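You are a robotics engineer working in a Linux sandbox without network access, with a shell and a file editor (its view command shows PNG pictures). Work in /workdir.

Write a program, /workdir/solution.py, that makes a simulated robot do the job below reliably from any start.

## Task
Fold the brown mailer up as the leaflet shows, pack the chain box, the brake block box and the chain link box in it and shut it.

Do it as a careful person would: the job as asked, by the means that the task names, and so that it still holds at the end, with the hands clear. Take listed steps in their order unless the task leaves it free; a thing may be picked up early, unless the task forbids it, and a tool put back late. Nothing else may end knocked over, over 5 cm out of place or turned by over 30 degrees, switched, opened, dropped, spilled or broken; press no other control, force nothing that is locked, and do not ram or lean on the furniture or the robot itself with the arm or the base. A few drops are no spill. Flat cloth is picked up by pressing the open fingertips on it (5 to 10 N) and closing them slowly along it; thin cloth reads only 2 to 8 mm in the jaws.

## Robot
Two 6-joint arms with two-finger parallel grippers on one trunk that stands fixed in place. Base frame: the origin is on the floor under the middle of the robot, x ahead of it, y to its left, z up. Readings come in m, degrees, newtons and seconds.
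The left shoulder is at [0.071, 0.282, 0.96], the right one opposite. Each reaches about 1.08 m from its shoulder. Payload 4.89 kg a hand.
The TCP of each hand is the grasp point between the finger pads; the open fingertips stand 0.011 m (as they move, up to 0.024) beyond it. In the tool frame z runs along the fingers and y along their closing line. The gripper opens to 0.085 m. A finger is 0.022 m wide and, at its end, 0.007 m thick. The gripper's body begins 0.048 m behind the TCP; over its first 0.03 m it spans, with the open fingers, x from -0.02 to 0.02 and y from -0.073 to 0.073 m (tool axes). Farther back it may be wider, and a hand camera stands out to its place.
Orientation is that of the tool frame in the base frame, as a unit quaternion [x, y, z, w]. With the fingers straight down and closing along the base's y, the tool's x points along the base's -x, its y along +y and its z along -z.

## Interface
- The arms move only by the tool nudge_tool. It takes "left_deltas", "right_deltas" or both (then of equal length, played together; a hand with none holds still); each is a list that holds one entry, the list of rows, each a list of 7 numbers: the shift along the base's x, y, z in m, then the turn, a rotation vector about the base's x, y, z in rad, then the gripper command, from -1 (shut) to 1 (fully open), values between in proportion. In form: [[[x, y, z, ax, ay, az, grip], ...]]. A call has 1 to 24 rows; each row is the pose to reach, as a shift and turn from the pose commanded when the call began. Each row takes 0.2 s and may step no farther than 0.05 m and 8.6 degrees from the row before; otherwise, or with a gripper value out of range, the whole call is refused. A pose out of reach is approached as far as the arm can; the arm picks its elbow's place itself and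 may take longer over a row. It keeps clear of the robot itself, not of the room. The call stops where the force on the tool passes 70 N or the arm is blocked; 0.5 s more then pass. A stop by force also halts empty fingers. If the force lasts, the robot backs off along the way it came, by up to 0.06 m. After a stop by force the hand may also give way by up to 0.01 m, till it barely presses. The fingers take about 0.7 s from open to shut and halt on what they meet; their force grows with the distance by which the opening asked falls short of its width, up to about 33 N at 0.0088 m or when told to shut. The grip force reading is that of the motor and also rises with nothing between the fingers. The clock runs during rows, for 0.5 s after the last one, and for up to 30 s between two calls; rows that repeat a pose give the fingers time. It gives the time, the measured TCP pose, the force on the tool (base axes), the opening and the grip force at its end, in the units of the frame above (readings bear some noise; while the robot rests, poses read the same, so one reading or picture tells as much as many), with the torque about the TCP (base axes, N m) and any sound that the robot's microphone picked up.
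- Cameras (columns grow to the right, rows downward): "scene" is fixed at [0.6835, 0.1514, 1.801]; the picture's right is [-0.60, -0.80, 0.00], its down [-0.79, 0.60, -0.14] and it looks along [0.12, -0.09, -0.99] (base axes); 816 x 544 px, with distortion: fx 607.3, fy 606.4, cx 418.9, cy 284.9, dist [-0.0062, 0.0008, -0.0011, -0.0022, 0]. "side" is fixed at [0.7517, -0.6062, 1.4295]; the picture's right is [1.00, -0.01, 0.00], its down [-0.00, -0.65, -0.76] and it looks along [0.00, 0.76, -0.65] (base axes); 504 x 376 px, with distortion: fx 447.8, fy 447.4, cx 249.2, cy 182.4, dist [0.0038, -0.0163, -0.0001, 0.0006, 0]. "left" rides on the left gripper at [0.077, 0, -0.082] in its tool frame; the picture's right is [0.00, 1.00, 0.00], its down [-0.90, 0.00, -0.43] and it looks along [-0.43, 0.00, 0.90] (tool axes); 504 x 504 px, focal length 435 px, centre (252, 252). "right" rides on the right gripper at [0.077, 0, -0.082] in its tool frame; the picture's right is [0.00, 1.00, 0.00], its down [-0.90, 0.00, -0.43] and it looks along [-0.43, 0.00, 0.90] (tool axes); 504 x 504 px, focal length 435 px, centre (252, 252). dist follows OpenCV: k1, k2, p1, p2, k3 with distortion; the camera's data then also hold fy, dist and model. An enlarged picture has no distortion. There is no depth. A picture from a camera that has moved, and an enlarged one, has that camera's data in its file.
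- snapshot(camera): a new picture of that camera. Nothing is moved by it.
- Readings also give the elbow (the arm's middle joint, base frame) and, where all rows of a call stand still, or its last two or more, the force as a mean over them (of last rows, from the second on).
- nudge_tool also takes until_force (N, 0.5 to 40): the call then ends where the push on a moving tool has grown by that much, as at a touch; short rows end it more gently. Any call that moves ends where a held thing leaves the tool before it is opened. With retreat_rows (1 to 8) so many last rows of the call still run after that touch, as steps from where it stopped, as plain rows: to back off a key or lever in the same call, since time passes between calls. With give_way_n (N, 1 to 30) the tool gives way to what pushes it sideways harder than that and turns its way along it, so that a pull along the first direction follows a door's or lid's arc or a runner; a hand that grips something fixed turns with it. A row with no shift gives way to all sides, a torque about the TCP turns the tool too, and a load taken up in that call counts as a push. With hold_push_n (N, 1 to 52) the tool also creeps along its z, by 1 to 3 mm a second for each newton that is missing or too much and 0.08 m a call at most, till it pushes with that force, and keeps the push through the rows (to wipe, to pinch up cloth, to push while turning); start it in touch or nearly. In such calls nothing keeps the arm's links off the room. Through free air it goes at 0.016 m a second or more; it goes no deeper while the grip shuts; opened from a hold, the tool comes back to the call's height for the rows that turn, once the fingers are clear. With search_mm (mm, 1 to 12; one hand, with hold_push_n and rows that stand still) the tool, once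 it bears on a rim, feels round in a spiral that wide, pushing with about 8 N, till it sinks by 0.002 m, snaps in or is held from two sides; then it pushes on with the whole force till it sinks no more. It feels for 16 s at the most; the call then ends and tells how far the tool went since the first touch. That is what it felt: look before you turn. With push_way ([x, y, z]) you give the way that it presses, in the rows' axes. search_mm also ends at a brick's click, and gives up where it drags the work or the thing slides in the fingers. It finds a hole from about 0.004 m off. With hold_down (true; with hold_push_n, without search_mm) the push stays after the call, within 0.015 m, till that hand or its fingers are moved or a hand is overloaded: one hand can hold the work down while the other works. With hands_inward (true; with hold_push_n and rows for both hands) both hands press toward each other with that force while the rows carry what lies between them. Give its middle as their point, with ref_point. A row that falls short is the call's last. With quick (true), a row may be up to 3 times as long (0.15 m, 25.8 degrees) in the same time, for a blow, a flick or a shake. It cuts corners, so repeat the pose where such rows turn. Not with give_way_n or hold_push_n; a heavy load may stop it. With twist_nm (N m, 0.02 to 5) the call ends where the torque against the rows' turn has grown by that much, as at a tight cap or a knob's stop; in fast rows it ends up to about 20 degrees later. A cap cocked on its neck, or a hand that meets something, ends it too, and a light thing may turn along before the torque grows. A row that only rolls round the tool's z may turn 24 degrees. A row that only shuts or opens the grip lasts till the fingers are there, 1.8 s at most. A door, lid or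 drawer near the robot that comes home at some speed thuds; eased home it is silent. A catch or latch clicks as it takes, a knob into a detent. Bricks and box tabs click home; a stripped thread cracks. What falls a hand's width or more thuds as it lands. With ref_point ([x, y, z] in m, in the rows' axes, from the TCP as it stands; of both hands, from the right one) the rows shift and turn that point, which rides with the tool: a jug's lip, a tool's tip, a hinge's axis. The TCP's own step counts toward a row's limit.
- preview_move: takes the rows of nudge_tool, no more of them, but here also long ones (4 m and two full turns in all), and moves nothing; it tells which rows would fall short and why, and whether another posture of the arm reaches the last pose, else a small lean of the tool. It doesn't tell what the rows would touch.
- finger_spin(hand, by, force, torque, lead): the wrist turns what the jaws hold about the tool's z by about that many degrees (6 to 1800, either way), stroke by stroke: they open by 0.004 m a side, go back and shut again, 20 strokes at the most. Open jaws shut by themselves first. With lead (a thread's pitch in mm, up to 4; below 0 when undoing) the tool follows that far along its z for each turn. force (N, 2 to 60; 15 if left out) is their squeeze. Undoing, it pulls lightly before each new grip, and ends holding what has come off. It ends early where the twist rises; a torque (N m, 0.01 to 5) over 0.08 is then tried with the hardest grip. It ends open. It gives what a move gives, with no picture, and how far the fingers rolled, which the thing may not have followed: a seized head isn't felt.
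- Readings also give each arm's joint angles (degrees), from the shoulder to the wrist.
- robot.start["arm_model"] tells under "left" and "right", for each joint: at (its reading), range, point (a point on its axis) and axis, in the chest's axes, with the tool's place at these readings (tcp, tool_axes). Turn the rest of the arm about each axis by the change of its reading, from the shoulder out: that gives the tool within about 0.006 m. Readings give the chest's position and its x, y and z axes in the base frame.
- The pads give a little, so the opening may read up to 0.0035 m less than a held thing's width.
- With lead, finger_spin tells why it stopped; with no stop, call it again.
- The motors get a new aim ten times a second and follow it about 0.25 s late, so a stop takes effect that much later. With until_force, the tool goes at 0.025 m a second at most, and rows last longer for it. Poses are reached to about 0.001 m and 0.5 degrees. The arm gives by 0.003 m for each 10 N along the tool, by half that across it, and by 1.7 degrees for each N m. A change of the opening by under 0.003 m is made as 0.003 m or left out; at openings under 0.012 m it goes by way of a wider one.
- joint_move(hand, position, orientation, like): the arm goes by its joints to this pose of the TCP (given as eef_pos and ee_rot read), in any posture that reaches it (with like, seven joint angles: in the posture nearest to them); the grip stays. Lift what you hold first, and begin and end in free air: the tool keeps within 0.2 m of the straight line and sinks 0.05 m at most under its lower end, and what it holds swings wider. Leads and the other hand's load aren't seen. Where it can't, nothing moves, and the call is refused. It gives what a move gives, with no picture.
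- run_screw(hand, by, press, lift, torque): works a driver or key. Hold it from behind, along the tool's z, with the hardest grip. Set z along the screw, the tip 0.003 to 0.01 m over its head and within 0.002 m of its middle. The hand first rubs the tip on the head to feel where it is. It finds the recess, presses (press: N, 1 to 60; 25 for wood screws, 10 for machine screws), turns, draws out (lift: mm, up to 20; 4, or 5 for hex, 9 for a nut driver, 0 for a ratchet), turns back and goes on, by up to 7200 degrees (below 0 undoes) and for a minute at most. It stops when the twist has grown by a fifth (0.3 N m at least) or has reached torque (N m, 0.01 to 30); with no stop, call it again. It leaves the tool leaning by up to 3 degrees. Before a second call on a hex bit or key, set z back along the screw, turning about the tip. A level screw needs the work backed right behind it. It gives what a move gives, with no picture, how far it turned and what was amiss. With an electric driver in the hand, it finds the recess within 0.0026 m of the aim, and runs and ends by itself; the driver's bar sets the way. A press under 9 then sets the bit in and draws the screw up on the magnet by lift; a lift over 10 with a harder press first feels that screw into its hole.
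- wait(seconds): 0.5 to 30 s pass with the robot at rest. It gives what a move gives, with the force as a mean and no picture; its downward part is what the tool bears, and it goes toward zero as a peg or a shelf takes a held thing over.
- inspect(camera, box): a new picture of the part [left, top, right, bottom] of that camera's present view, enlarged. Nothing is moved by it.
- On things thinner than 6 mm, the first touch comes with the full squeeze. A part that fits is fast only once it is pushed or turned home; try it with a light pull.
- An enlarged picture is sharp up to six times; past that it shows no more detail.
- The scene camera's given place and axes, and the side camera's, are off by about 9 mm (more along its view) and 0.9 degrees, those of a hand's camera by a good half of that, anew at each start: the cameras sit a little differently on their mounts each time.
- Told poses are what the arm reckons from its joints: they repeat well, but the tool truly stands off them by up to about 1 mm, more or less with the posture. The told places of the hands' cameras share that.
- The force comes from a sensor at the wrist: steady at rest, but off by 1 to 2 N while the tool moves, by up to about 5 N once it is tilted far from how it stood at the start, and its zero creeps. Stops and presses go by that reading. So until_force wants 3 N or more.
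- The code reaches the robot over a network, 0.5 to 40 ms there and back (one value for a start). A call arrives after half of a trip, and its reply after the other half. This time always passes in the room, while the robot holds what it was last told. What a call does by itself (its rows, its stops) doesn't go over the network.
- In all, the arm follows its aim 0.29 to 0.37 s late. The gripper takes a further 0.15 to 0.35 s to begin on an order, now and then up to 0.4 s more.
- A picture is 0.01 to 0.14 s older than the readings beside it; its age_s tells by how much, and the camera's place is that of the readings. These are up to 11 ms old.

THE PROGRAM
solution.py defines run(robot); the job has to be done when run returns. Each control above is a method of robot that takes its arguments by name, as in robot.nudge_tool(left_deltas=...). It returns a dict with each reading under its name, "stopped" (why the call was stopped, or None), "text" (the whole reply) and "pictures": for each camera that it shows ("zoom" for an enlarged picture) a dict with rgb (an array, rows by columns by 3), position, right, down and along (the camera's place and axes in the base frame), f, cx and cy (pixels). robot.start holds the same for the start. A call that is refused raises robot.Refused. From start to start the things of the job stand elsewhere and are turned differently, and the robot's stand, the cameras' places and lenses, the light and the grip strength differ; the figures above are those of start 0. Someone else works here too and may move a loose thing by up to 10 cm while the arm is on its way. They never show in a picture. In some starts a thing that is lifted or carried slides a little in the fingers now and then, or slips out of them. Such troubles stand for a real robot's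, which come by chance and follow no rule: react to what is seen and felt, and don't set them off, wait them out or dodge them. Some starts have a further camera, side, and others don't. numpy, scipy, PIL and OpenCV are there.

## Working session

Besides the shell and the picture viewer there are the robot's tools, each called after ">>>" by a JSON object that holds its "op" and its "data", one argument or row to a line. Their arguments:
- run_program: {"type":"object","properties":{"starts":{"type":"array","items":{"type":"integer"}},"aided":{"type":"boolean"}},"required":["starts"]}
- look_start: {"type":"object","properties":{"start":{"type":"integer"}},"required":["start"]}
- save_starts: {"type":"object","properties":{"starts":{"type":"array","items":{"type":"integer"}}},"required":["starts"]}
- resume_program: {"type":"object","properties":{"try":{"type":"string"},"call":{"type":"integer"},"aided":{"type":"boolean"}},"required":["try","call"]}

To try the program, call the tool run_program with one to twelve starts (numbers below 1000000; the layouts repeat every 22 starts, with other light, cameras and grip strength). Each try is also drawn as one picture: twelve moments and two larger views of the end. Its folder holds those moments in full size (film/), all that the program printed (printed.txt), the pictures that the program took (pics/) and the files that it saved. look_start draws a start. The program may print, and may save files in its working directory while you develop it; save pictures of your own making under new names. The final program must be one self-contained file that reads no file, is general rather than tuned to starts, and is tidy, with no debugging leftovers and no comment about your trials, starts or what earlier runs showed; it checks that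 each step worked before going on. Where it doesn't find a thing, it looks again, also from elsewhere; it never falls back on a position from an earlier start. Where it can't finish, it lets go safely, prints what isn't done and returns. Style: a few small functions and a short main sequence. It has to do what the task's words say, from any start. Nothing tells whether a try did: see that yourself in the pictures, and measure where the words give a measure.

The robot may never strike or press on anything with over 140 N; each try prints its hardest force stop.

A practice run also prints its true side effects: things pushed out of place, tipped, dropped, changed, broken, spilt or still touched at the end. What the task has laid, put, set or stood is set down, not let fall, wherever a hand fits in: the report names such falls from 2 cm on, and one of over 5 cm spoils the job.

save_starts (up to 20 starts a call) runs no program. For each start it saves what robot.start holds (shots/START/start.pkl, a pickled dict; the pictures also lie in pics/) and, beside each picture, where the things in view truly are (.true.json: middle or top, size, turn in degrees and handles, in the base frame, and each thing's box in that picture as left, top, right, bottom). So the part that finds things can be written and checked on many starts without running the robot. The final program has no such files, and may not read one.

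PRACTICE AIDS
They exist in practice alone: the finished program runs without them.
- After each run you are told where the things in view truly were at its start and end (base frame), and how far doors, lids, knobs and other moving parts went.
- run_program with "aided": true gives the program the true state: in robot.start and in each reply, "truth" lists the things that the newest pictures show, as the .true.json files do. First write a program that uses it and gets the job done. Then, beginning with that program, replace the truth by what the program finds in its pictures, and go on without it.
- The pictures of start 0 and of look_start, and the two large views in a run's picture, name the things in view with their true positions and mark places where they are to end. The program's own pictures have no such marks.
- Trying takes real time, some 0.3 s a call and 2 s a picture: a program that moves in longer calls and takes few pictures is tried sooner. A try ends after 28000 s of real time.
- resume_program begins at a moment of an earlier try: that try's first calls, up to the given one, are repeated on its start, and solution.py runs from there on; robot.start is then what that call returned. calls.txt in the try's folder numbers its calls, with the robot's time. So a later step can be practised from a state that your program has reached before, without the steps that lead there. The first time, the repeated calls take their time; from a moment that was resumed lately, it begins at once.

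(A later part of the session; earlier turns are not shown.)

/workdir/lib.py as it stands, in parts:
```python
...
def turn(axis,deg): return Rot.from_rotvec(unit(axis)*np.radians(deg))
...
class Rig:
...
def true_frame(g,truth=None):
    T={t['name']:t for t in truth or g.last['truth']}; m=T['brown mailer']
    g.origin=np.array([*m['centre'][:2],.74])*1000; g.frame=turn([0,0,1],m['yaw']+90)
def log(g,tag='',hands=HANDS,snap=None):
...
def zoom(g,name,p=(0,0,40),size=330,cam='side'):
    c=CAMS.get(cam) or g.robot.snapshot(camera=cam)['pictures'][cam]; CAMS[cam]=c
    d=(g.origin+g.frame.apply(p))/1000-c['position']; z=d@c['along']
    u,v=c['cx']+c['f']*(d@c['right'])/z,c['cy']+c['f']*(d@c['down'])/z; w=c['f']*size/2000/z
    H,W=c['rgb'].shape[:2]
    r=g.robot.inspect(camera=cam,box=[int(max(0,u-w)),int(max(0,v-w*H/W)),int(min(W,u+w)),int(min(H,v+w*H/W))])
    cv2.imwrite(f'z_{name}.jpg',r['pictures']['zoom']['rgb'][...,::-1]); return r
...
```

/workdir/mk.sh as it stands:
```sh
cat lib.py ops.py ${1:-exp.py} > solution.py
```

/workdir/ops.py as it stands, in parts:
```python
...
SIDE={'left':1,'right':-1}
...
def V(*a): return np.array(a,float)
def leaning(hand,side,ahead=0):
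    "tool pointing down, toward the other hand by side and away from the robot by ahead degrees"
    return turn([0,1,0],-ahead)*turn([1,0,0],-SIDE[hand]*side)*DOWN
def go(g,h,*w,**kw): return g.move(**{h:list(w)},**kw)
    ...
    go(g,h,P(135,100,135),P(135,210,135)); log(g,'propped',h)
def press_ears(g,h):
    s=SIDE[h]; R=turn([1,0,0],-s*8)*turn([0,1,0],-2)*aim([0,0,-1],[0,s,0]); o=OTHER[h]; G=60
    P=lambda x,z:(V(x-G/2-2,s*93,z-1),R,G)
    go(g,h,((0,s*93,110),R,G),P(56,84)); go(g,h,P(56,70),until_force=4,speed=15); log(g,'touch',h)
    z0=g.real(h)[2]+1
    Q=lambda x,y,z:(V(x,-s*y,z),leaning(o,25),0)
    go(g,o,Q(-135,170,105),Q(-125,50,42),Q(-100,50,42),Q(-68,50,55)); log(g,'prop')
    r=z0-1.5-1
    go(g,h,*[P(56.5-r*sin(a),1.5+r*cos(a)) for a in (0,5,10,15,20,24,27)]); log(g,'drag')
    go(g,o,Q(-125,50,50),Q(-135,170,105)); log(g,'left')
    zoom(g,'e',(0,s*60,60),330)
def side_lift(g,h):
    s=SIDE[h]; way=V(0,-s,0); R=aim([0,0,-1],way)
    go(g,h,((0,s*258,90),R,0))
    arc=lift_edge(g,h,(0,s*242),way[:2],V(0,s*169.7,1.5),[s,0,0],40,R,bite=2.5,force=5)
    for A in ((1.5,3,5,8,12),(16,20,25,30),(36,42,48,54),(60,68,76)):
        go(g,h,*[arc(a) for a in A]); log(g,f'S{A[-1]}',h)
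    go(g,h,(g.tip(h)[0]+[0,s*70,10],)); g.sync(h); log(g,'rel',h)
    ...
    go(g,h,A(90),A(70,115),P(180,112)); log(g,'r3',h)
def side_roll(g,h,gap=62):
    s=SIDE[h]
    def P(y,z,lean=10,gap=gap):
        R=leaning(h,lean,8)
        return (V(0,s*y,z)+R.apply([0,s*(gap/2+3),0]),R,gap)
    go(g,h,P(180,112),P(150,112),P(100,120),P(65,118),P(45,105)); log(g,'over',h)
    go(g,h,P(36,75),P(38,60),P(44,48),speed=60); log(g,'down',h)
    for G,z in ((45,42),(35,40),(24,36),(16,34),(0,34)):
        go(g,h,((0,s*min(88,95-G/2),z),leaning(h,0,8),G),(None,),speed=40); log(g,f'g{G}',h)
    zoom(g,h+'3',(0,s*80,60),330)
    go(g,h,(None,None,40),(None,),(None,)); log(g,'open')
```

```bash
cd /workdir && ./L; ./M
```

```text
== /workdir/runs/028_start12
start t=148 L(-0.8,5.2,80.5) F(0.8,0.4,-0.2) o0.0 R(-6.3,-188.9,104.2) F(-1.0,0.5,-0.7) o0.0 M=0,0,1y0t0 bw=65 fw=68 l=13 lbe=78 lfe=79 llw=1 rbe=82 rfe=82 riw=31 row=43 rwt=1
touch t=153 L(24.5,93.3,74.2) F(0.0,0.1,0.1) o60.8
prop t=158 L(24.4,93.3,74.2) F(-0.2,0.2,0.0) o60.8 R(-67.8,-50.0,55.9) F(-0.3,0.4,-0.7) o0.0 M=16,-4,3y7t2 bw=63 fw=71 l=12 row=42
drag t=162 L(-8.8,93.5,65.7) F(0.6,0.8,2.5) o53.3 R(-68.1,-50.1,55.9) F(0.0,0.3,-0.7) o0.0 M=20,-4,1y10t0 bw=81 fw=73 lbe=74
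left t=164 L(-8.4,93.4,68.0) F(-0.3,1.1,3.9) o61.6 R(-135.8,-169.9,106.1) F(-0.7,0.7,-1.0) o0.0 M=21,-4,1y10t0 bw=77 fw=69 lbe=75 lfe=78 tf=-1
over t=167 R(0.6,-82.6,100.9) F(-1.4,-1.2,3.2) o70.9 rbe=83 riw=52 rlw=5 row=69 rwt=7
down t=170 R(0.8,-78.3,54.8) F(1.1,7.5,17.0) o75.2 fw=68 rbe=88 rfe=87 riw=109 row=84 rwt=9
g45 t=171 R(-0.8,-71.8,53.8) F(1.4,0.7,7.0) o73.4 fw=69 lbe=74 lfe=77 rbe=94 rfe=102 riw=111 row=91 rwt=7
g35 t=172 R(-0.5,-75.7,54.0) F(2.0,1.8,8.5) o73.4 M=21,-4,2y10t0 fw=68 rbe=89 rfe=93 riw=113 row=88
g24 t=174 R(-1.1,-80.9,50.2) F(1.6,4.9,8.2) o74.2 M=20,-6,2y9t0 lbe=73 lfe=75 rfe=88 riw=117
g16 t=175 R(-1.6,-84.6,48.5) F(0.3,5.5,7.6) o74.5 M=20,-9,1y9t0 lfe=72 rfe=89 riw=119 rwt=8
g0 t=176 R(-1.6,-85.2,47.6) F(0.5,5.4,6.9) o74.5 M=20,-10,2y9t0 lfe=71
open t=177 L(-9.2,93.5,67.8) F(-0.1,-0.2,3.9) o61.9 R(-1.6,-85.6,46.6) F(-1.8,5.0,7.7) o74.2 M=20,-10,1y9t0 riw=120
```

```bash
cd /workdir && python - <<'E'
s=open('/workdir/ops.py').read()
a=s.index('def press_ears'); b=s.index('def side_lift')
s=s[:a]+'''def grip_ear(g,h,wall=65):
    s=SIDE[h]; H=V(56.5,0,1.5)
    def P(a,up=0,gap=0):
        T=turn([0,1,0],90-a); R=leaning(h,0,14)
        return (H+T.apply(V(-28,s*90,30)-R.apply([0,0,up])),T*R,gap)
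    go(g,h,P(wall,65,40),P(wall,0,40)); go(g,h,P(wall),(None,),(None,)); log(g,'grip',h)
    go(g,h,*[P(a,-1) for a in np.linspace(wall,92,5)]); log(g,'upright',h)
    go(g,h,*[(None,)]*7,hold_push_n=25,push_way=[0,0,-1],hold_down=True); log(g,'held',h)
    zoom(g,'e',(0,s*60,60),330)
'''+s[b:]
s=s[:s.index('def side_roll')]+'''def side_roll(g,h,gap=45):
    s=SIDE[h]
    def P(y,z,lean=10,gap=gap):
        R=leaning(h,lean,8)
        return (V(0,s*y,z)+R.apply([0,s*(gap/2+3),0]),R,gap)
    go(g,h,P(185,100,25),P(175,64,25),P(150,70,25),P(125,83,25),P(100,88,25)); log(g,'up',h)
    for y,z,l in ((90,87,25),(82,85,20),(75,80,12),(70,72,5),(70,60,0),(70,45,0)):
        go(g,h,P(y,z,l),speed=60); log(g,f'iron{y},{z}',h)
    for G,z in ((24,38),(16,36),(0,36)):
        go(g,h,((0,s*min(89,95-G/2),z),leaning(h,0,8),G),(None,),speed=40); log(g,f'g{G}',h)
    zoom(g,h+'3',(0,s*80,60),330)
    go(g,h,(None,None,40),(None,),(None,)); log(g,'open')
'''
open('/workdir/ops.py','w').write(s)
E
cat > exp.py <<'E'
def run(robot):
    g=Rig(robot); g.last=robot.wait(seconds=.5); true_frame(g); log(g,'start')
    grip_ear(g,'left'); side_roll(g,'right')
E
sh mk.sh
```

```text
(no output)
```

>>> {"op": "resume_program", "data": {
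  "try": "022_start12",
  "call": 71,
  "aided": true
}}

```text
start 12: the program ran to its end; ended at 170 s after 19 calls; force stops 0; side effects: mailer is still touched; mailer left back ear is still touched; mailer right side is still touched; mailer right inner is still touched; picture: runs/029_start12/film.png
truly, at the start (base frame, m): brown mailer middle [0.752, 0.211, 0.741], turned -90.0 degrees; chain box middle [0.687, -0.18, 0.758], turned 104.0 degrees; brown mailer inside top [0.756, 0.211, 0.743], turned -90.0 degrees; brake block box middle [0.772, -0.157, 0.758], turned 99.0 degrees; chain link box middle [0.857, -0.148, 0.757], turned 106.0 degrees; brown mailer left front ear middle [0.661, 0.326, 0.741], turned to -0.0 degrees (shut 90.0, open 0.0); brown mailer front wall middle [0.66, 0.211, 0.741], turned to 0.0 degrees (shut 90.0, open 0.0); brown mailer left outer wall middle [0.752, 0.341, 0.741], turned to -0.0 degrees (shut 90.0, open 0.0); brown mailer left wall top middle [0.752, 0.381, 0.741], turned to 0.0 degrees (shut 90.0, open 0.0); order board middle [0.773, -0.162, 0.744], turned 102.0 degrees; brown mailer left inner wall middle [0.752, 0.42, 0.741], turned to 0.0 degrees (shut 90.0, open 0.0); brown mailer right front ear middle [0.661, 0.096, 0.741], turned to -0.0 degrees (shut 90.0, open 0.0); brown mailer left back ear middle [0.844, 0.327, 0.741], turned to 0.0 degrees (shut 90.0, open 0.0); brown mailer back wall middle [0.846, 0.212, 0.741], turned to -0.0 degrees (shut 90.0, open 0.0); brown mailer right outer wall middle [0.753, 0.081, 0.741], turned to -0.0 degrees (shut 90.0, open 0.0); brown mailer right inner wall middle [0.753, 0.002, 0.741], turned to 0.0 degrees (shut 90.0, open 0.0)
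truly, at the end (base frame, m): brown mailer middle [0.71, 0.239, 0.741], turned -93.0 degrees; chain box middle [0.687, -0.18, 0.758], turned 104.0 degrees; brown mailer inside top [0.714, 0.238, 0.743], turned -93.0 degrees; brake block box middle [0.772, -0.157, 0.758], turned 99.0 degrees; chain link box middle [0.857, -0.148, 0.757], turned 106.0 degrees; brown mailer left back ear middle [0.751, 0.312, 0.778], turned to 124.1 degrees (shut 90.0, open 0.0); brown mailer right wall top middle [0.706, 0.15, 0.818], turned to 22.5 degrees (shut 90.0, open 0.0); brown mailer right outer wall middle [0.706, 0.147, 0.778], turned to 92.1 degrees (shut 90.0, open 0.0); brown mailer right front ear middle [0.66, 0.153, 0.784], turned to 95.2 degrees (shut 90.0, open 0.0); brown mailer left front ear middle [0.668, 0.335, 0.783], turned to 79.2 degrees (shut 90.0, open 0.0); brown mailer left outer wall middle [0.717, 0.368, 0.742], turned to 0.2 degrees (shut 90.0, open 0.0); brown mailer right inner wall middle [0.708, 0.184, 0.834], turned to 42.9 degrees (shut 90.0, open 0.0); brown mailer right back ear middle [0.752, 0.168, 0.777], turned to 147.2 degrees (shut 90.0, open 0.0); brown mailer back wall middle [0.769, 0.236, 0.778], turned to 87.0 degrees (shut 90.0, open 0.0); brown mailer front wall middle [0.64, 0.242, 0.775], turned to 67.5 degrees (shut 90.0, open 0.0); brown mailer left wall top middle [0.719, 0.408, 0.742], turned to -0.0 degrees (shut 90.0, open 0.0)
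truly, parts that move: brown mailer left front ear turns from 90 (shut) to 0 (open) degrees: -0 at the start, -0 to 79.2 on the way, 79.2 at the end; brown mailer front wall turns from 90 (shut) to 0 (open) degrees: 0 at the start, 0 to 68.5 on the way, 67.5 at the end; brown mailer left outer wall turns from 90 (shut) to 0 (open) degrees: -0 at the start, -0 to 5.7 on the way, 0.2 at the end; brown mailer left wall top turns from 90 (shut) to 0 (open) degrees: 0 at the start, 0 to 0 on the way, -0 at the end; brown mailer left inner wall turns from 90 (shut) to 0 (open) degrees: 0 at the start, 0 to 0 on the way, -0 at the end; brown mailer right front ear turns from 90 (shut) to 0 (open) degrees: -0 at the start, -0 to 102.4 on the way, 95.2 at the end; brown mailer left back ear turns from 90 (shut) to 0 (open) degrees: 0 at the start, 0 to 124.2 on the way, 124.1 at the end; brown mailer back wall turns from 90 (shut) to 0 (open) degrees: -0 at the start, -0 to 92.5 on the way, 87 at the end
```

```bash
cd /workdir && ./L; ./M
```

```text
== /workdir/runs/029_start12
start t=148 L(-0.8,5.2,80.5) F(0.8,0.4,-0.2) o0.0 R(-6.3,-188.9,104.2) F(-1.0,0.5,-0.7) o0.0 M=0,0,1y0t0 bw=65 fw=68 l=13 lbe=78 lfe=79 llw=1 rbe=82 rfe=82 riw=31 row=43 rwt=1
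grip t=151 L(43.4,90.1,40.0) F(0.7,-0.1,0.5) o2.9 M=1,0,2y0t0 bw=59 l=12 lbe=90
upright t=153 L(27.2,90.3,29.8) F(-1.3,1.1,0.6) o2.9 M=3,-1,1y1t0 bw=86 lbe=89 rlw=5 row=42
held t=155 L(28.1,90.0,23.4) F(-6.7,1.2,21.6) o2.9 M=5,-1,1y1t0 bw=92 l=4 llw=-1
up t=159 R(2.4,-134.1,85.9) F(-10.4,-36.0,15.5) o42.5 M=7,28,11y0t6 lbe=120 low=6 rbe=88 riw=38 rlw=6 row=48 rwt=3
iron90,87 t=160 R(1.7,-113.9,76.8) F(-1.7,-3.2,-0.1) o44.6 M=6,28,1y-2t0 bw=87 lbe=124 low=0 rfe=83 riw=16 rlw=64 row=76 rwt=-2
iron82,85 t=161 R(1.9,-106.7,78.1) F(-1.3,-2.4,1.1) o45.4 rbe=89 rfe=86 riw=15 rlw=78 row=82
iron75,80 t=162 R(1.0,-101.0,76.6) F(-0.4,-4.0,1.7) o44.6 rfe=88 riw=18 rlw=96 row=87
iron70,72 t=163 R(1.4,-97.5,74.6) F(-0.8,-8.3,8.0) o44.3 rbe=90 rfe=90 rlw=132 row=90 rwt=1
iron70,60 t=164 R(1.4,-97.6,65.6) F(-1.9,-8.6,10.5) o44.6 M=6,28,1y-3t0 rbe=100 rfe=91 riw=29 rlw=152 row=91 rwt=7
iron70,45 t=165 R(1.8,-99.1,51.6) F(-0.3,-11.3,13.0) o43.9 M=5,28,1y-3t0 rbe=116 rfe=92 riw=42
g24 t=166 R(2.1,-87.3,46.9) F(-3.7,-16.9,16.1) o20.2 rbe=139 rfe=94 riw=49 rlw=166 row=92 rwt=9
g16 t=168 R(1.3,-87.1,44.2) F(0.0,-4.5,14.4) o15.5 rbe=100 rfe=91 riw=55 row=91 rwt=10
g0 t=169 R(0.6,-87.9,43.3) F(-1.8,0.1,12.2) o0.0 rbe=89 rfe=87 riw=62 row=84 rwt=12
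open t=170 L(29.5,93.9,6.0) F(-1.4,9.8,15.9) o13.3 R(1.3,-94.5,43.3) F(-5.4,-20.6,13.8) o35.6 M=5,29,1y-3t0 rbe=147 rfe=95 riw=43 row=92 rwt=22
```

```bash
cd /workdir && python - <<'E'
s=open('/workdir/ops.py').read()
s=s.replace("V(-28,s*90,30)-R.apply","V(-24,s*90,9)-R.apply").replace("P(wall,65,40),P(wall,0,40)","P(wall,85,30),P(wall,30,30),P(wall,30,12),P(wall,30,12),P(wall,0,12)")
s=s.replace("R=leaning(h,lean,8)\n        return (V(0,s*y,z)+","R=leaning(h,lean,20)\n        return (V(3,s*y,z+3.5)+").replace("leaning(h,0,8),G)","leaning(h,0,20),G)")
open('/workdir/ops.py','w').write(s)
E
sh mk.sh
```

```text
(no output)
```

>>> {"op": "resume_program", "data": {
  "try": "022_start12",
  "call": 71,
  "aided": true
}}

```text
start 12: the program ran to its end; ended at 173 s after 19 calls; force stops 0; side effects: mailer is still touched; mailer right dust is still touched; mailer left back ear is still touched; mailer right inner is still touched; mailer left side is still touched; picture: runs/030_start12/film.png
truly, at the start (base frame, m): brown mailer middle [0.752, 0.211, 0.741], turned -90.0 degrees; chain box middle [0.687, -0.18, 0.758], turned 104.0 degrees; brown mailer inside top [0.756, 0.211, 0.743], turned -90.0 degrees; brake block box middle [0.772, -0.157, 0.758], turned 99.0 degrees; chain link box middle [0.857, -0.148, 0.757], turned 106.0 degrees; brown mailer left front ear middle [0.661, 0.326, 0.741], turned to -0.0 degrees (shut 90.0, open 0.0); brown mailer front wall middle [0.66, 0.211, 0.741], turned to 0.0 degrees (shut 90.0, open 0.0); brown mailer left outer wall middle [0.752, 0.341, 0.741], turned to -0.0 degrees (shut 90.0, open 0.0); brown mailer left wall top middle [0.752, 0.381, 0.741], turned to 0.0 degrees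 (shut 90.0, open 0.0); order board middle [0.773, -0.162, 0.744], turned 102.0 degrees; brown mailer left inner wall middle [0.752, 0.42, 0.741], turned to 0.0 degrees (shut 90.0, open 0.0); brown mailer right front ear middle [0.661, 0.096, 0.741], turned to -0.0 degrees (shut 90.0, open 0.0); brown mailer left back ear middle [0.844, 0.327, 0.741], turned to 0.0 degrees (shut 90.0, open 0.0); brown mailer back wall middle [0.846, 0.212, 0.741], turned to -0.0 degrees (shut 90.0, open 0.0); brown mailer right outer wall middle [0.753, 0.081, 0.741], turned to -0.0 degrees (shut 90.0, open 0.0); brown mailer right inner wall middle [0.753, 0.002, 0.741], turned to 0.0 degrees (shut 90.0, open 0.0)
truly, at the end (base frame, m): brown mailer middle [0.707, 0.214, 0.741], turned -90.0 degrees; chain box middle [0.687, -0.18, 0.758], turned 104.0 degrees; brown mailer inside top [0.711, 0.214, 0.743], turned -90.0 degrees; brake block box middle [0.772, -0.157, 0.758], turned 99.0 degrees; chain link box middle [0.857, -0.148, 0.757], turned 106.0 degrees; brown mailer left back ear middle [0.739, 0.304, 0.777], turned to 90.3 degrees (shut 90.0, open 0.0); brown mailer right wall top middle [0.707, 0.116, 0.818], turned to 11.3 degrees (shut 90.0, open 0.0); brown mailer right outer wall middle [0.707, 0.118, 0.778], turned to 85.5 degrees (shut 90.0, open 0.0); brown mailer right inner wall middle [0.707, 0.149, 0.808], turned to 104.9 degrees (shut 90.0, open 0.0); brown mailer right front ear middle [0.66, 0.124, 0.784], turned to 87.5 degrees (shut 90.0, open 0.0); brown mailer right back ear middle [0.738, 0.124, 0.777], turned to 89.2 degrees (shut 90.0, open 0.0); brown mailer left outer wall middle [0.708, 0.344, 0.741], turned to 0.0 degrees (shut 90.0, open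 0.0); brown mailer left front ear middle [0.661, 0.309, 0.783], turned to 79.2 degrees (shut 90.0, open 0.0); brown mailer left wall top middle [0.709, 0.384, 0.742], turned to 0.0 degrees (shut 90.0, open 0.0); brown mailer right lid wing middle [0.749, 0.135, 0.874], turned to 95.6 degrees (shut 90.0, open 0.0); brown mailer back wall middle [0.764, 0.214, 0.778], turned to 90.0 degrees (shut 90.0, open 0.0)
truly, parts that move: brown mailer left front ear turns from 90 (shut) to 0 (open) degrees: -0 at the start, -0 to 79.2 on the way, 79.2 at the end; brown mailer front wall turns from 90 (shut) to 0 (open) degrees: 0 at the start, 0 to 68.5 on the way, 68.3 at the end; brown mailer left outer wall turns from 90 (shut) to 0 (open) degrees: -0 at the start, -0 to 0.1 on the way, 0 at the end; brown mailer left wall top turns from 90 (shut) to 0 (open) degrees: 0 at the start, 0 to 0 on the way, 0 at the end; brown mailer left inner wall turns from 90 (shut) to 0 (open) degrees: 0 at the start, 0 to 0 on the way, -0 at the end; brown mailer right front ear turns from 90 (shut) to 0 (open) degrees: -0 at the start, -0 to 102.4 on the way, 87.5 at the end; brown mailer left back ear turns from 90 (shut) to 0 (open) degrees: 0 at the start, 0 to 90.4 on the way, 90.3 at the end; brown mailer back wall turns from 90 (shut) to 0 (open) degrees: -0 at the start, -0 to 91.8 on the way, 90 at the end
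```

```bash
cd /workdir && ./L; ./M
```

```text
== /workdir/runs/030_start12
start t=148 L(-0.8,5.2,80.5) F(0.8,0.4,-0.2) o0.0 R(-6.3,-188.9,104.2) F(-1.0,0.5,-0.7) o0.0 M=0,0,1y0t0 bw=65 fw=68 l=13 lbe=78 lfe=79 llw=1 rbe=82 rfe=82 riw=31 row=43 rwt=1
grip t=153 L(38.8,90.9,19.4) F(1.2,0.2,0.4) o2.9 M=0,1,2y0t0 bw=58 l=12 lbe=90
upright t=154 L(32.6,90.1,9.3) F(-0.9,-0.2,0.3) o2.9 M=1,0,2y1t0 bw=86 lbe=89 llw=0 rlw=5 row=42
held t=156 L(32.3,90.4,5.7) F(-9.1,1.1,24.7) o3.2 M=2,0,2y1t0 bw=92 llw=-1 row=40
up t=161 R(7.2,-124.1,81.7) F(-0.6,-2.3,0.8) o44.6 M=4,5,2y0t0 bw=90 lbe=90 rbe=89 rfe=88 riw=9 rlw=77 row=85 rwt=-4
iron90,87 t=162 R(6.3,-115.0,82.0) F(-0.9,-2.8,1.9) o45.4 M=3,5,1y0t0 rbe=90 rfe=90 riw=6 rlw=88 row=90 rwt=-2
iron82,85 t=163 R(5.8,-108.0,84.1) F(-1.9,-5.6,3.4) o46.1 riw=15 rlw=118 rwt=2
iron75,80 t=164 R(5.4,-101.0,82.5) F(-0.9,-3.9,5.2) o47.5 riw=32 rlw=149 rwt=6
iron70,72 t=165 R(5.0,-95.7,79.2) F(1.1,-0.7,7.6) o49.7 riw=45 rlw=161 rwt=9
iron70,60 t=167 R(3.7,-95.0,69.9) F(1.6,0.1,8.2) o51.5 rbe=89 rfe=89 riw=63 rlw=166 row=89 rwt=12
iron70,45 t=168 R(4.4,-95.5,55.0) F(2.7,-0.6,7.9) o54.4 M=3,4,1y0t0 rfe=87 riw=85 rlw=159 row=84 rwt=14
g24 t=170 R(-0.3,-83.2,46.8) F(1.7,0.0,6.1) o58.0 M=2,4,1y0t0 rfe=89 riw=98 rlw=100 row=88 rwt=12
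g16 t=171 R(-1.4,-86.5,45.2) F(1.0,-0.2,5.9) o61.2 rfe=88 riw=103 rlw=98 row=86 rwt=11
g0 t=172 R(-1.6,-88.8,45.1) F(1.0,0.7,5.7) o62.3 rfe=87 riw=104 rlw=96 row=85
open t=173 L(34.9,93.5,5.6) F(-1.2,9.2,24.8) o2.9 R(-1.4,-88.8,44.1) F(0.7,-0.1,5.8) o63.7 rfe=88 riw=105 row=86
```

```bash
cd /workdir && ls && cat lib.py
```

```text
L
M
exp.py
lib.py
mk.sh
ops.py
pics
rect.py
runs
shots
solution.py
start0
tmp
truth.py
import numpy as np, cv2, time
from scipy.spatial.transform import Rotation as Rot
HANDS=('left','right')
def unit(v):
    v=np.array(v,float); return v/np.linalg.norm(v)
def sin(a): return np.sin(np.radians(a))
def cos(a): return np.cos(np.radians(a))
def aim(z,cam):
    z=unit(z); y=unit(np.cross(z,cam)); return Rot.from_matrix(np.c_[np.cross(y,z),y,z])
def turn(axis,deg): return Rot.from_rotvec(unit(axis)*np.radians(deg))
def reach(gap): return np.interp(gap,[0,15,25,40,55,70,85],[24,24.2,24,22.7,20.4,16.7,11])
class Rig:
    def __init__(s,robot):
        s.robot=robot; s.last=robot.start
        s.origin=np.array([0,0,740.]); s.frame=Rot.identity()
        s.pos={};s.rot={};s.gap={}
        for h in HANDS:
            s.sync(h); s.gap[h]=min(85,s.last[h+'_opening']*1000)
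            if s.gap[h]<5: s.gap[h]=0
    def sync(s,h):
        s.pos[h]=np.array(s.last[h+'_eef_pos'])*1000; s.rot[h]=Rot.from_quat(s.last[h+'_ee_rot'])
    def tip(s,h):
        r=s.frame.inv()*s.rot[h]
        return s.frame.inv().apply(s.pos[h]-s.origin)+r.apply([0,0,reach(s.gap[h])]),r,s.gap[h]
    def real(s,h):
        r=s.frame.inv()*Rot.from_quat(s.last[h+'_ee_rot'])
        return s.frame.inv().apply(np.array(s.last[h+'_eef_pos'])*1000-s.origin)+r.apply([0,0,reach(s.last[h+'_opening']*1000)])
    def force(s,h): return s.frame.inv().apply(s.last[h+'_ft_force'])
    def tcp(s,p,r,gap):
        return s.origin+s.frame.apply(np.array(p,float)-r.apply([0,0,reach(gap)])),s.frame*r
    def move(s,speed=150,spin=40,**kw):
        paths={h:kw.pop(h) for h in HANDS if h in kw}
        paths={h:(w if isinstance(w,list) else [w]) for h,w in paths.items()}
        rows={h:[] for h in paths}; cur={h:s.tip(h) for h in paths}
        for i in range(max(map(len,paths.values()))):
            nxt={}
            for h,w in paths.items():
                t=tuple(w[min(i,len(w)-1)])+(None,None)
                nxt[h]=[cur[h][k] if t[k] is None else t[k] for k in range(3)]; nxt[h][0]=np.array(nxt[h][0],float)
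            n=int(np.ceil(max(max(np.linalg.norm(nxt[h][0]-cur[h][0])/(speed*.2),np.degrees((nxt[h][1]*cur[h][1].inv()).magnitude())/(spin*.2),1) for h in paths)-1e-6))
            for h in paths:
                (p,r,g),(P,R,G)=cur[h],nxt[h]; w=(R*r.inv()).as_rotvec()
                for t in np.arange(1,n+1)/n:
                    gg=g+(G-g)*t
                    rows[h].append((*s.tcp(p+(P-p)*t,Rot.from_rotvec(w*t)*r,gg),gg))
            cur=nxt
        total=len(next(iter(rows.values())))
        for a in range(0,total,24):
            args={h+'_deltas':[[[*map(float,(p-s.pos[h])/1000),*map(float,(r*s.rot[h].inv()).as_rotvec()),float(np.clip(g/42.5-1,-1,1))] for p,r,g in w[a:a+24]]] for h,w in rows.items()}
            s.last=s.robot.nudge_tool(**args,**kw)
            for h,w in rows.items(): s.pos[h],s.rot[h],s.gap[h]=w[a:a+24][-1]
            extra=[l for l in s.last['text'].split('\n') if not l.startswith(('left_','right_','chest','time','stops so')) and 'joints allow' not in l and 'as much as was asked' not in l]
            if extra: say('   >>',extra)
            if s.last['stopped'] or 'out of reach' in s.last['text']:
                for h in rows: s.sync(h)
                return False
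        return True
    def jump(s,h,p,r,**kw):
        P,R=s.tcp(p,r,s.gap[h])
        s.last=s.robot.joint_move(hand=h,position=list(P/1000),orientation=list(R.as_quat()),**kw)
        s.pos[h],s.rot[h]=P,R
# ---- dev
np.set_printoptions(precision=1,suppress=True,linewidth=200)
def true_frame(g,truth=None):
    T={t['name']:t for t in truth or g.last['truth']}; m=T['brown mailer']
    g.origin=np.array([*m['centre'][:2],.74])*1000; g.frame=turn([0,0,1],m['yaw']+90)
def log(g,tag='',hands=HANDS,snap=None):
    r=g.robot.snapshot(camera=snap) if snap else g.last
    o=f"{tag} t={g.last['time']:.0f}"
    f=lambda v:','.join(f'{x:.1f}' for x in v)
    for h in HANDS:
        if h in hands and g.real(h)[2]<200: o+=f" {h[0].upper()}({f(g.real(h))}) F({f(g.force(h))}) o{g.last[h+'_opening']*1000:.1f}"
    n={}
    for t in r.get('truth',[]):
        if 'now' in t: n[''.join(w[0] for w in t['name'].split()[2:])]=str(round(t['now']))
        elif t['name']=='brown mailer': n['M']="%.0f,%.0f,%.0f"%tuple(np.round(g.frame.inv().apply(np.array(t['centre'])*1000-g.origin))+0)+f"y{t['yaw']+90:.0f}t{t['tilt']}"
    say(o,*[f'{k}={v}' for k,v in sorted(n.items()) if STATE.get(k,'0')!=v]); STATE.update(n)
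STATE={}
def zoom(g,name,p=(0,0,40),size=330,cam='side'):
    c=CAMS.get(cam) or g.robot.snapshot(camera=cam)['pictures'][cam]; CAMS[cam]=c
    d=(g.origin+g.frame.apply(p))/1000-c['position']; z=d@c['along']
    u,v=c['cx']+c['f']*(d@c['right'])/z,c['cy']+c['f']*(d@c['down'])/z; w=c['f']*size/2000/z
    H,W=c['rgb'].shape[:2]
    r=g.robot.inspect(camera=cam,box=[int(max(0,u-w)),int(max(0,v-w*H/W)),int(min(W,u+w)),int(min(H,v+w*H/W))])
    cv2.imwrite(f'z_{name}.jpg',r['pictures']['zoom']['rgb'][...,::-1]); return r
CAMS={}
def say(*a):
    with open('log.txt','a') as f: print(*a,file=f)
```

```bash
cd /workdir && cat ops.py && cat exp.py && cat mk.sh L M
```

```text
DOWN=aim([0,0,-1],[-1,0,0])
SIDE={'left':1,'right':-1}
OTHER={'left':'right','right':'left'}
def V(*a): return np.array(a,float)
def leaning(hand,side,ahead=0):
    "tool pointing down, toward the other hand by side and away from the robot by ahead degrees"
    return turn([0,1,0],-ahead)*turn([1,0,0],-SIDE[hand]*side)*DOWN
def go(g,h,*w,**kw): return g.move(**{h:list(w)},**kw)
def hold(g,h,xy,R,force=30):
    go(g,h,((*xy,45),R,0),((*xy,13),))
    go(g,h,*[(None,)]*7,hold_push_n=force,push_way=[0,0,-1],hold_down=True)
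    f=g.force(h)*[.3,.3,0]
    go(g,h,*[(g.tip(h)[0]+f,)]*3,hold_push_n=force,push_way=[0,0,-1],hold_down=True)
def release(g,h,up=30):
    go(g,h,(g.tip(h)[0]+[0,0,up],)); g.sync(h)
def lift_edge(g,h,edge,way,hinge,axis,angle,R,bite=2.5,force=6,off=(0,0,0)):
    way=unit([*way,0]); p=V(*edge,0)-way*16+off
    go(g,h,(p+[0,0,40],R,0),(p+[0,0,5],))
    go(g,h,(p-[0,0,4],),until_force=3,speed=10); log(g,'down',h)
    p[2]=g.real(h)[2]+.4
    go(g,h,(p+way*2,))
    go(g,h,*[(None,)]*6,hold_push_n=force,push_way=list(g.frame.apply(way))); log(g,'edge',h); g.sync(h)
    p=g.tip(h)[0]; c=V(*edge,0)-hinge
    return lambda a: (p-c+turn(axis,a).apply(c+way*bite*min(1,a/6)),)
def ear(g,h,e):
    "e=-1 front, +1 back"
    s=SIDE[h]
    P=lambda x,y,az=0,z=18:(V(e*x,s*y,z),turn([0,0,1],s*e*az)*leaning(h,56),0)
    go(g,h,P(95,185,0,40),P(95,126)); log(g,'ear0',h)
    go(g,h,P(62,126),P(42,120),P(28,106,10),P(22,88,15),speed=80); log(g,'ear1',h)
    go(g,h,P(22,70,18),P(28,55,18),P(38,46,18),speed=60); log(g,'ear2',h)
    go(g,h,P(28,55,18),P(22,70,18),P(24,120,10),P(30,185,0,40)); log(g,'ear3',h)
def back_wall(g):
    RH=aim([1,.35,-1.1],[-1,0,0])
    g.move(left=((150,110,80),DOWN,0),right=((-48,-20,80),RH,0))
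    hold(g,'right',(-42,0),RH); log(g,'hold'); true_frame(g)
    way=unit([-.94,-.343,0]); R=turn(way,20)*aim([0,0,-1],way)
    arc=lift_edge(g,'left',(225.5,100),way[:2],V(129.6,0,1.5),[0,-1,0],40,R,bite=3,off=[1.3,-3.6,1.3])
    p=g.tip('left')[0]
    go(g,'left',*[arc(a) for a in (1.5,3,5,8,11,14,17,20,23,26,29,32,35)]); log(g,'set','left')
    go(g,'left',(p-way*8+[0,0,30],),(p-way*8+[0,0,5],)); g.sync('left')
    go(g,'left',(p-way*4,R),(p,)); log(g,'rest','left')
    c=V(169,0,8)
    def P(a):
        r=np.interp(a,[0,5,30,60,90,140],[166.5,166,165.5,162,150,146])
        return (p+V(r*cos(a+3)-169,0,max(0,r*sin(a+3)-9*np.interp(a,[60,100],[1,0]))),)
    go(g,'left',*[P(a) for a in (0,0,3,6,10,15,20,25,30,40,50,60,70,80,90,100,110,120)]); log(g,'up')
    Q=lambda a,r,y:(V(56.5+r*cos(a)+11+1.5*sin(a),y,1.5+r*sin(a)-1.5*cos(a)),leaning('left',20))
    go(g,'left',Q(124,110,80),Q(130,70,65)); log(g,'130')
    go(g,'left',Q(141,66,65)); log(g,'141')
    zoom(g,'b',(0,0,60),450)
    go(g,'left',Q(124,110,80),P(100),P(80),P(65),(P(65)[0]+[0,100,0],)); log(g,'rel')
def front_wall(g):
    release(g,'right'); RH=leaning('right',35,5)
    g.move(left=[((-50,200,150),DOWN,0),((-150,45,60),)],right=[((-20,-10,50),),((20,-20,50),RH)])
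    hold(g,'right',(25,-20),RH); true_frame(g); log(g,'hold')
    def P(a,r=55):
        R=leaning('left',0,np.interp(a,[40,100],[35,0]))
        return (V(-56.5-r*cos(a)-1.5*sin(a),45,1.5+r*sin(a)-1.5*cos(a))+R.apply([11,0,0]),R)
    go(g,'left',P(10,82),P(-9,82),P(-10,70)); log(g,'under')
    go(g,'left',*[P(a,np.interp(a,[0,40],[64,55])) for a in range(1,142,10)]); log(g,'141')
    go(g,'left',*[P(a) for a in (120,100,80,65)],P(60,95)); log(g,'rel')
def prop(g,h):
    s=SIDE[h]; R=leaning(h,25)
    P=lambda x,y,z:(V(x,s*y,z),R,0)
    go(g,h,P(-135,150,50),P(-125,65,42),P(-100,65,42),P(-69,65,55)); log(g,'prop',h)
    go(g,h,P(-110,65,50),P(-110,150,60),P(0,200,120),P(170,200,120),P(170,100,120),P(120,100,140),P(55,100,150)); log(g,'prop',h)
    go(g,h,P(135,100,135),P(135,210,135)); log(g,'propped',h)
def grip_ear(g,h,wall=65):
    s=SIDE[h]; H=V(56.5,0,1.5)
    def P(a,up=0,gap=0):
        T=turn([0,1,0],90-a); R=leaning(h,0,14)
        return (H+T.apply(V(-24,s*90,9)-R.apply([0,0,up])),T*R,gap)
    go(g,h,P(wall,85,30),P(wall,30,30),P(wall,30,12),P(wall,30,12),P(wall,0,12)); go(g,h,P(wall),(None,),(None,)); log(g,'grip',h)
    go(g,h,*[P(a,-1) for a in np.linspace(wall,92,5)]); log(g,'upright',h)
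    go(g,h,*[(None,)]*7,hold_push_n=25,push_way=[0,0,-1],hold_down=True); log(g,'held',h)
    zoom(g,'e',(0,s*60,60),330)
def side_lift(g,h):
    s=SIDE[h]; way=V(0,-s,0); R=aim([0,0,-1],way)
    go(g,h,((0,s*258,90),R,0))
    arc=lift_edge(g,h,(0,s*242),way[:2],V(0,s*169.7,1.5),[s,0,0],40,R,bite=2.5,force=5)
    for A in ((1.5,3,5,8,12),(16,20,25,30),(36,42,48,54),(60,68,76)):
        go(g,h,*[arc(a) for a in A]); log(g,f'S{A[-1]}',h)
    go(g,h,(g.tip(h)[0]+[0,s*70,10],)); g.sync(h); log(g,'rel',h)
def side_raise(g,h):
    s=SIDE[h]; R=turn([1,0,0],-s*40)*aim([0,0,-1],[0,-s,0])
    P=lambda y,z:(V(0,s*y,z)-R.apply([11,0,0]),R,0)
    A=lambda a,r=108:P(93.3+r*cos(a),1.5+r*sin(a))
    go(g,h,P(255,70),P(250,19),P(205,17)); log(g,'r0',h)
    go(g,h,*[A(a) for a in range(12,61,12)]); log(g,'r1',h)
    go(g,h,*[A(a) for a in range(72,113,10)]); log(g,'r2',h)
    go(g,h,A(90),A(70,115),P(180,112)); log(g,'r3',h)
def side_roll(g,h,gap=45):
    s=SIDE[h]
    def P(y,z,lean=10,gap=gap):
        R=leaning(h,lean,20)
        return (V(3,s*y,z+3.5)+R.apply([0,s*(gap/2+3),0]),R,gap)
    go(g,h,P(185,100,25),P(175,64,25),P(150,70,25),P(125,83,25),P(100,88,25)); log(g,'up',h)
    for y,z,l in ((90,87,25),(82,85,20),(75,80,12),(70,72,5),(70,60,0),(70,45,0)):
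        go(g,h,P(y,z,l),speed=60); log(g,f'iron{y},{z}',h)
    for G,z in ((24,38),(16,36),(0,36)):
        go(g,h,((0,s*min(89,95-G/2),z),leaning(h,0,20),G),(None,),speed=40); log(g,f'g{G}',h)
    zoom(g,h+'3',(0,s*80,60),330)
    go(g,h,(None,None,40),(None,),(None,)); log(g,'open')
def run(robot):
    g=Rig(robot); g.last=robot.wait(seconds=.5); true_frame(g); log(g,'start')
    grip_ear(g,'left'); side_roll(g,'right')
cat lib.py ops.py ${1:-exp.py} > solution.py
#!/bin/sh
# show log(s) of the last N runs
for d in $(ls -d /workdir/runs/* | sort -V | tail -${1:-1}); do echo "== $d"; cat $d/log.txt; done
#!/usr/bin/env python3
# montage of z_*.jpg of the last run (or given files) -> tmp/m.jpg
import sys,glob,cv2,numpy as np,os
fs=sys.argv[1:] or sorted(glob.glob(sorted(glob.glob('/workdir/runs/*'))[-1]+'/z_*.jpg'),key=os.path.getmtime)
ims=[cv2.imread(f) for f in fs]; W=504
ims=[cv2.resize(i,(W,int(i.shape[0]*W/i.shape[1]))) for i in ims]; H=max(i.shape[0] for i in ims)
ims=[np.pad(i,((0,H-i.shape[0]),(0,0),(0,0))) for i in ims]
for i,f in zip(ims,fs): cv2.putText(i,os.path.basename(f)[:-4],(4,16),0,.55,(0,255,255),2)
n=min(3,len(ims)) if len(ims)!=4 else 2
while len(ims)%n: ims.append(ims[0]*0)
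cv2.imwrite('/workdir/tmp/m.jpg',np.vstack([np.hstack(ims[i:i+n]) for i in range(0,len(ims),n)]))
```

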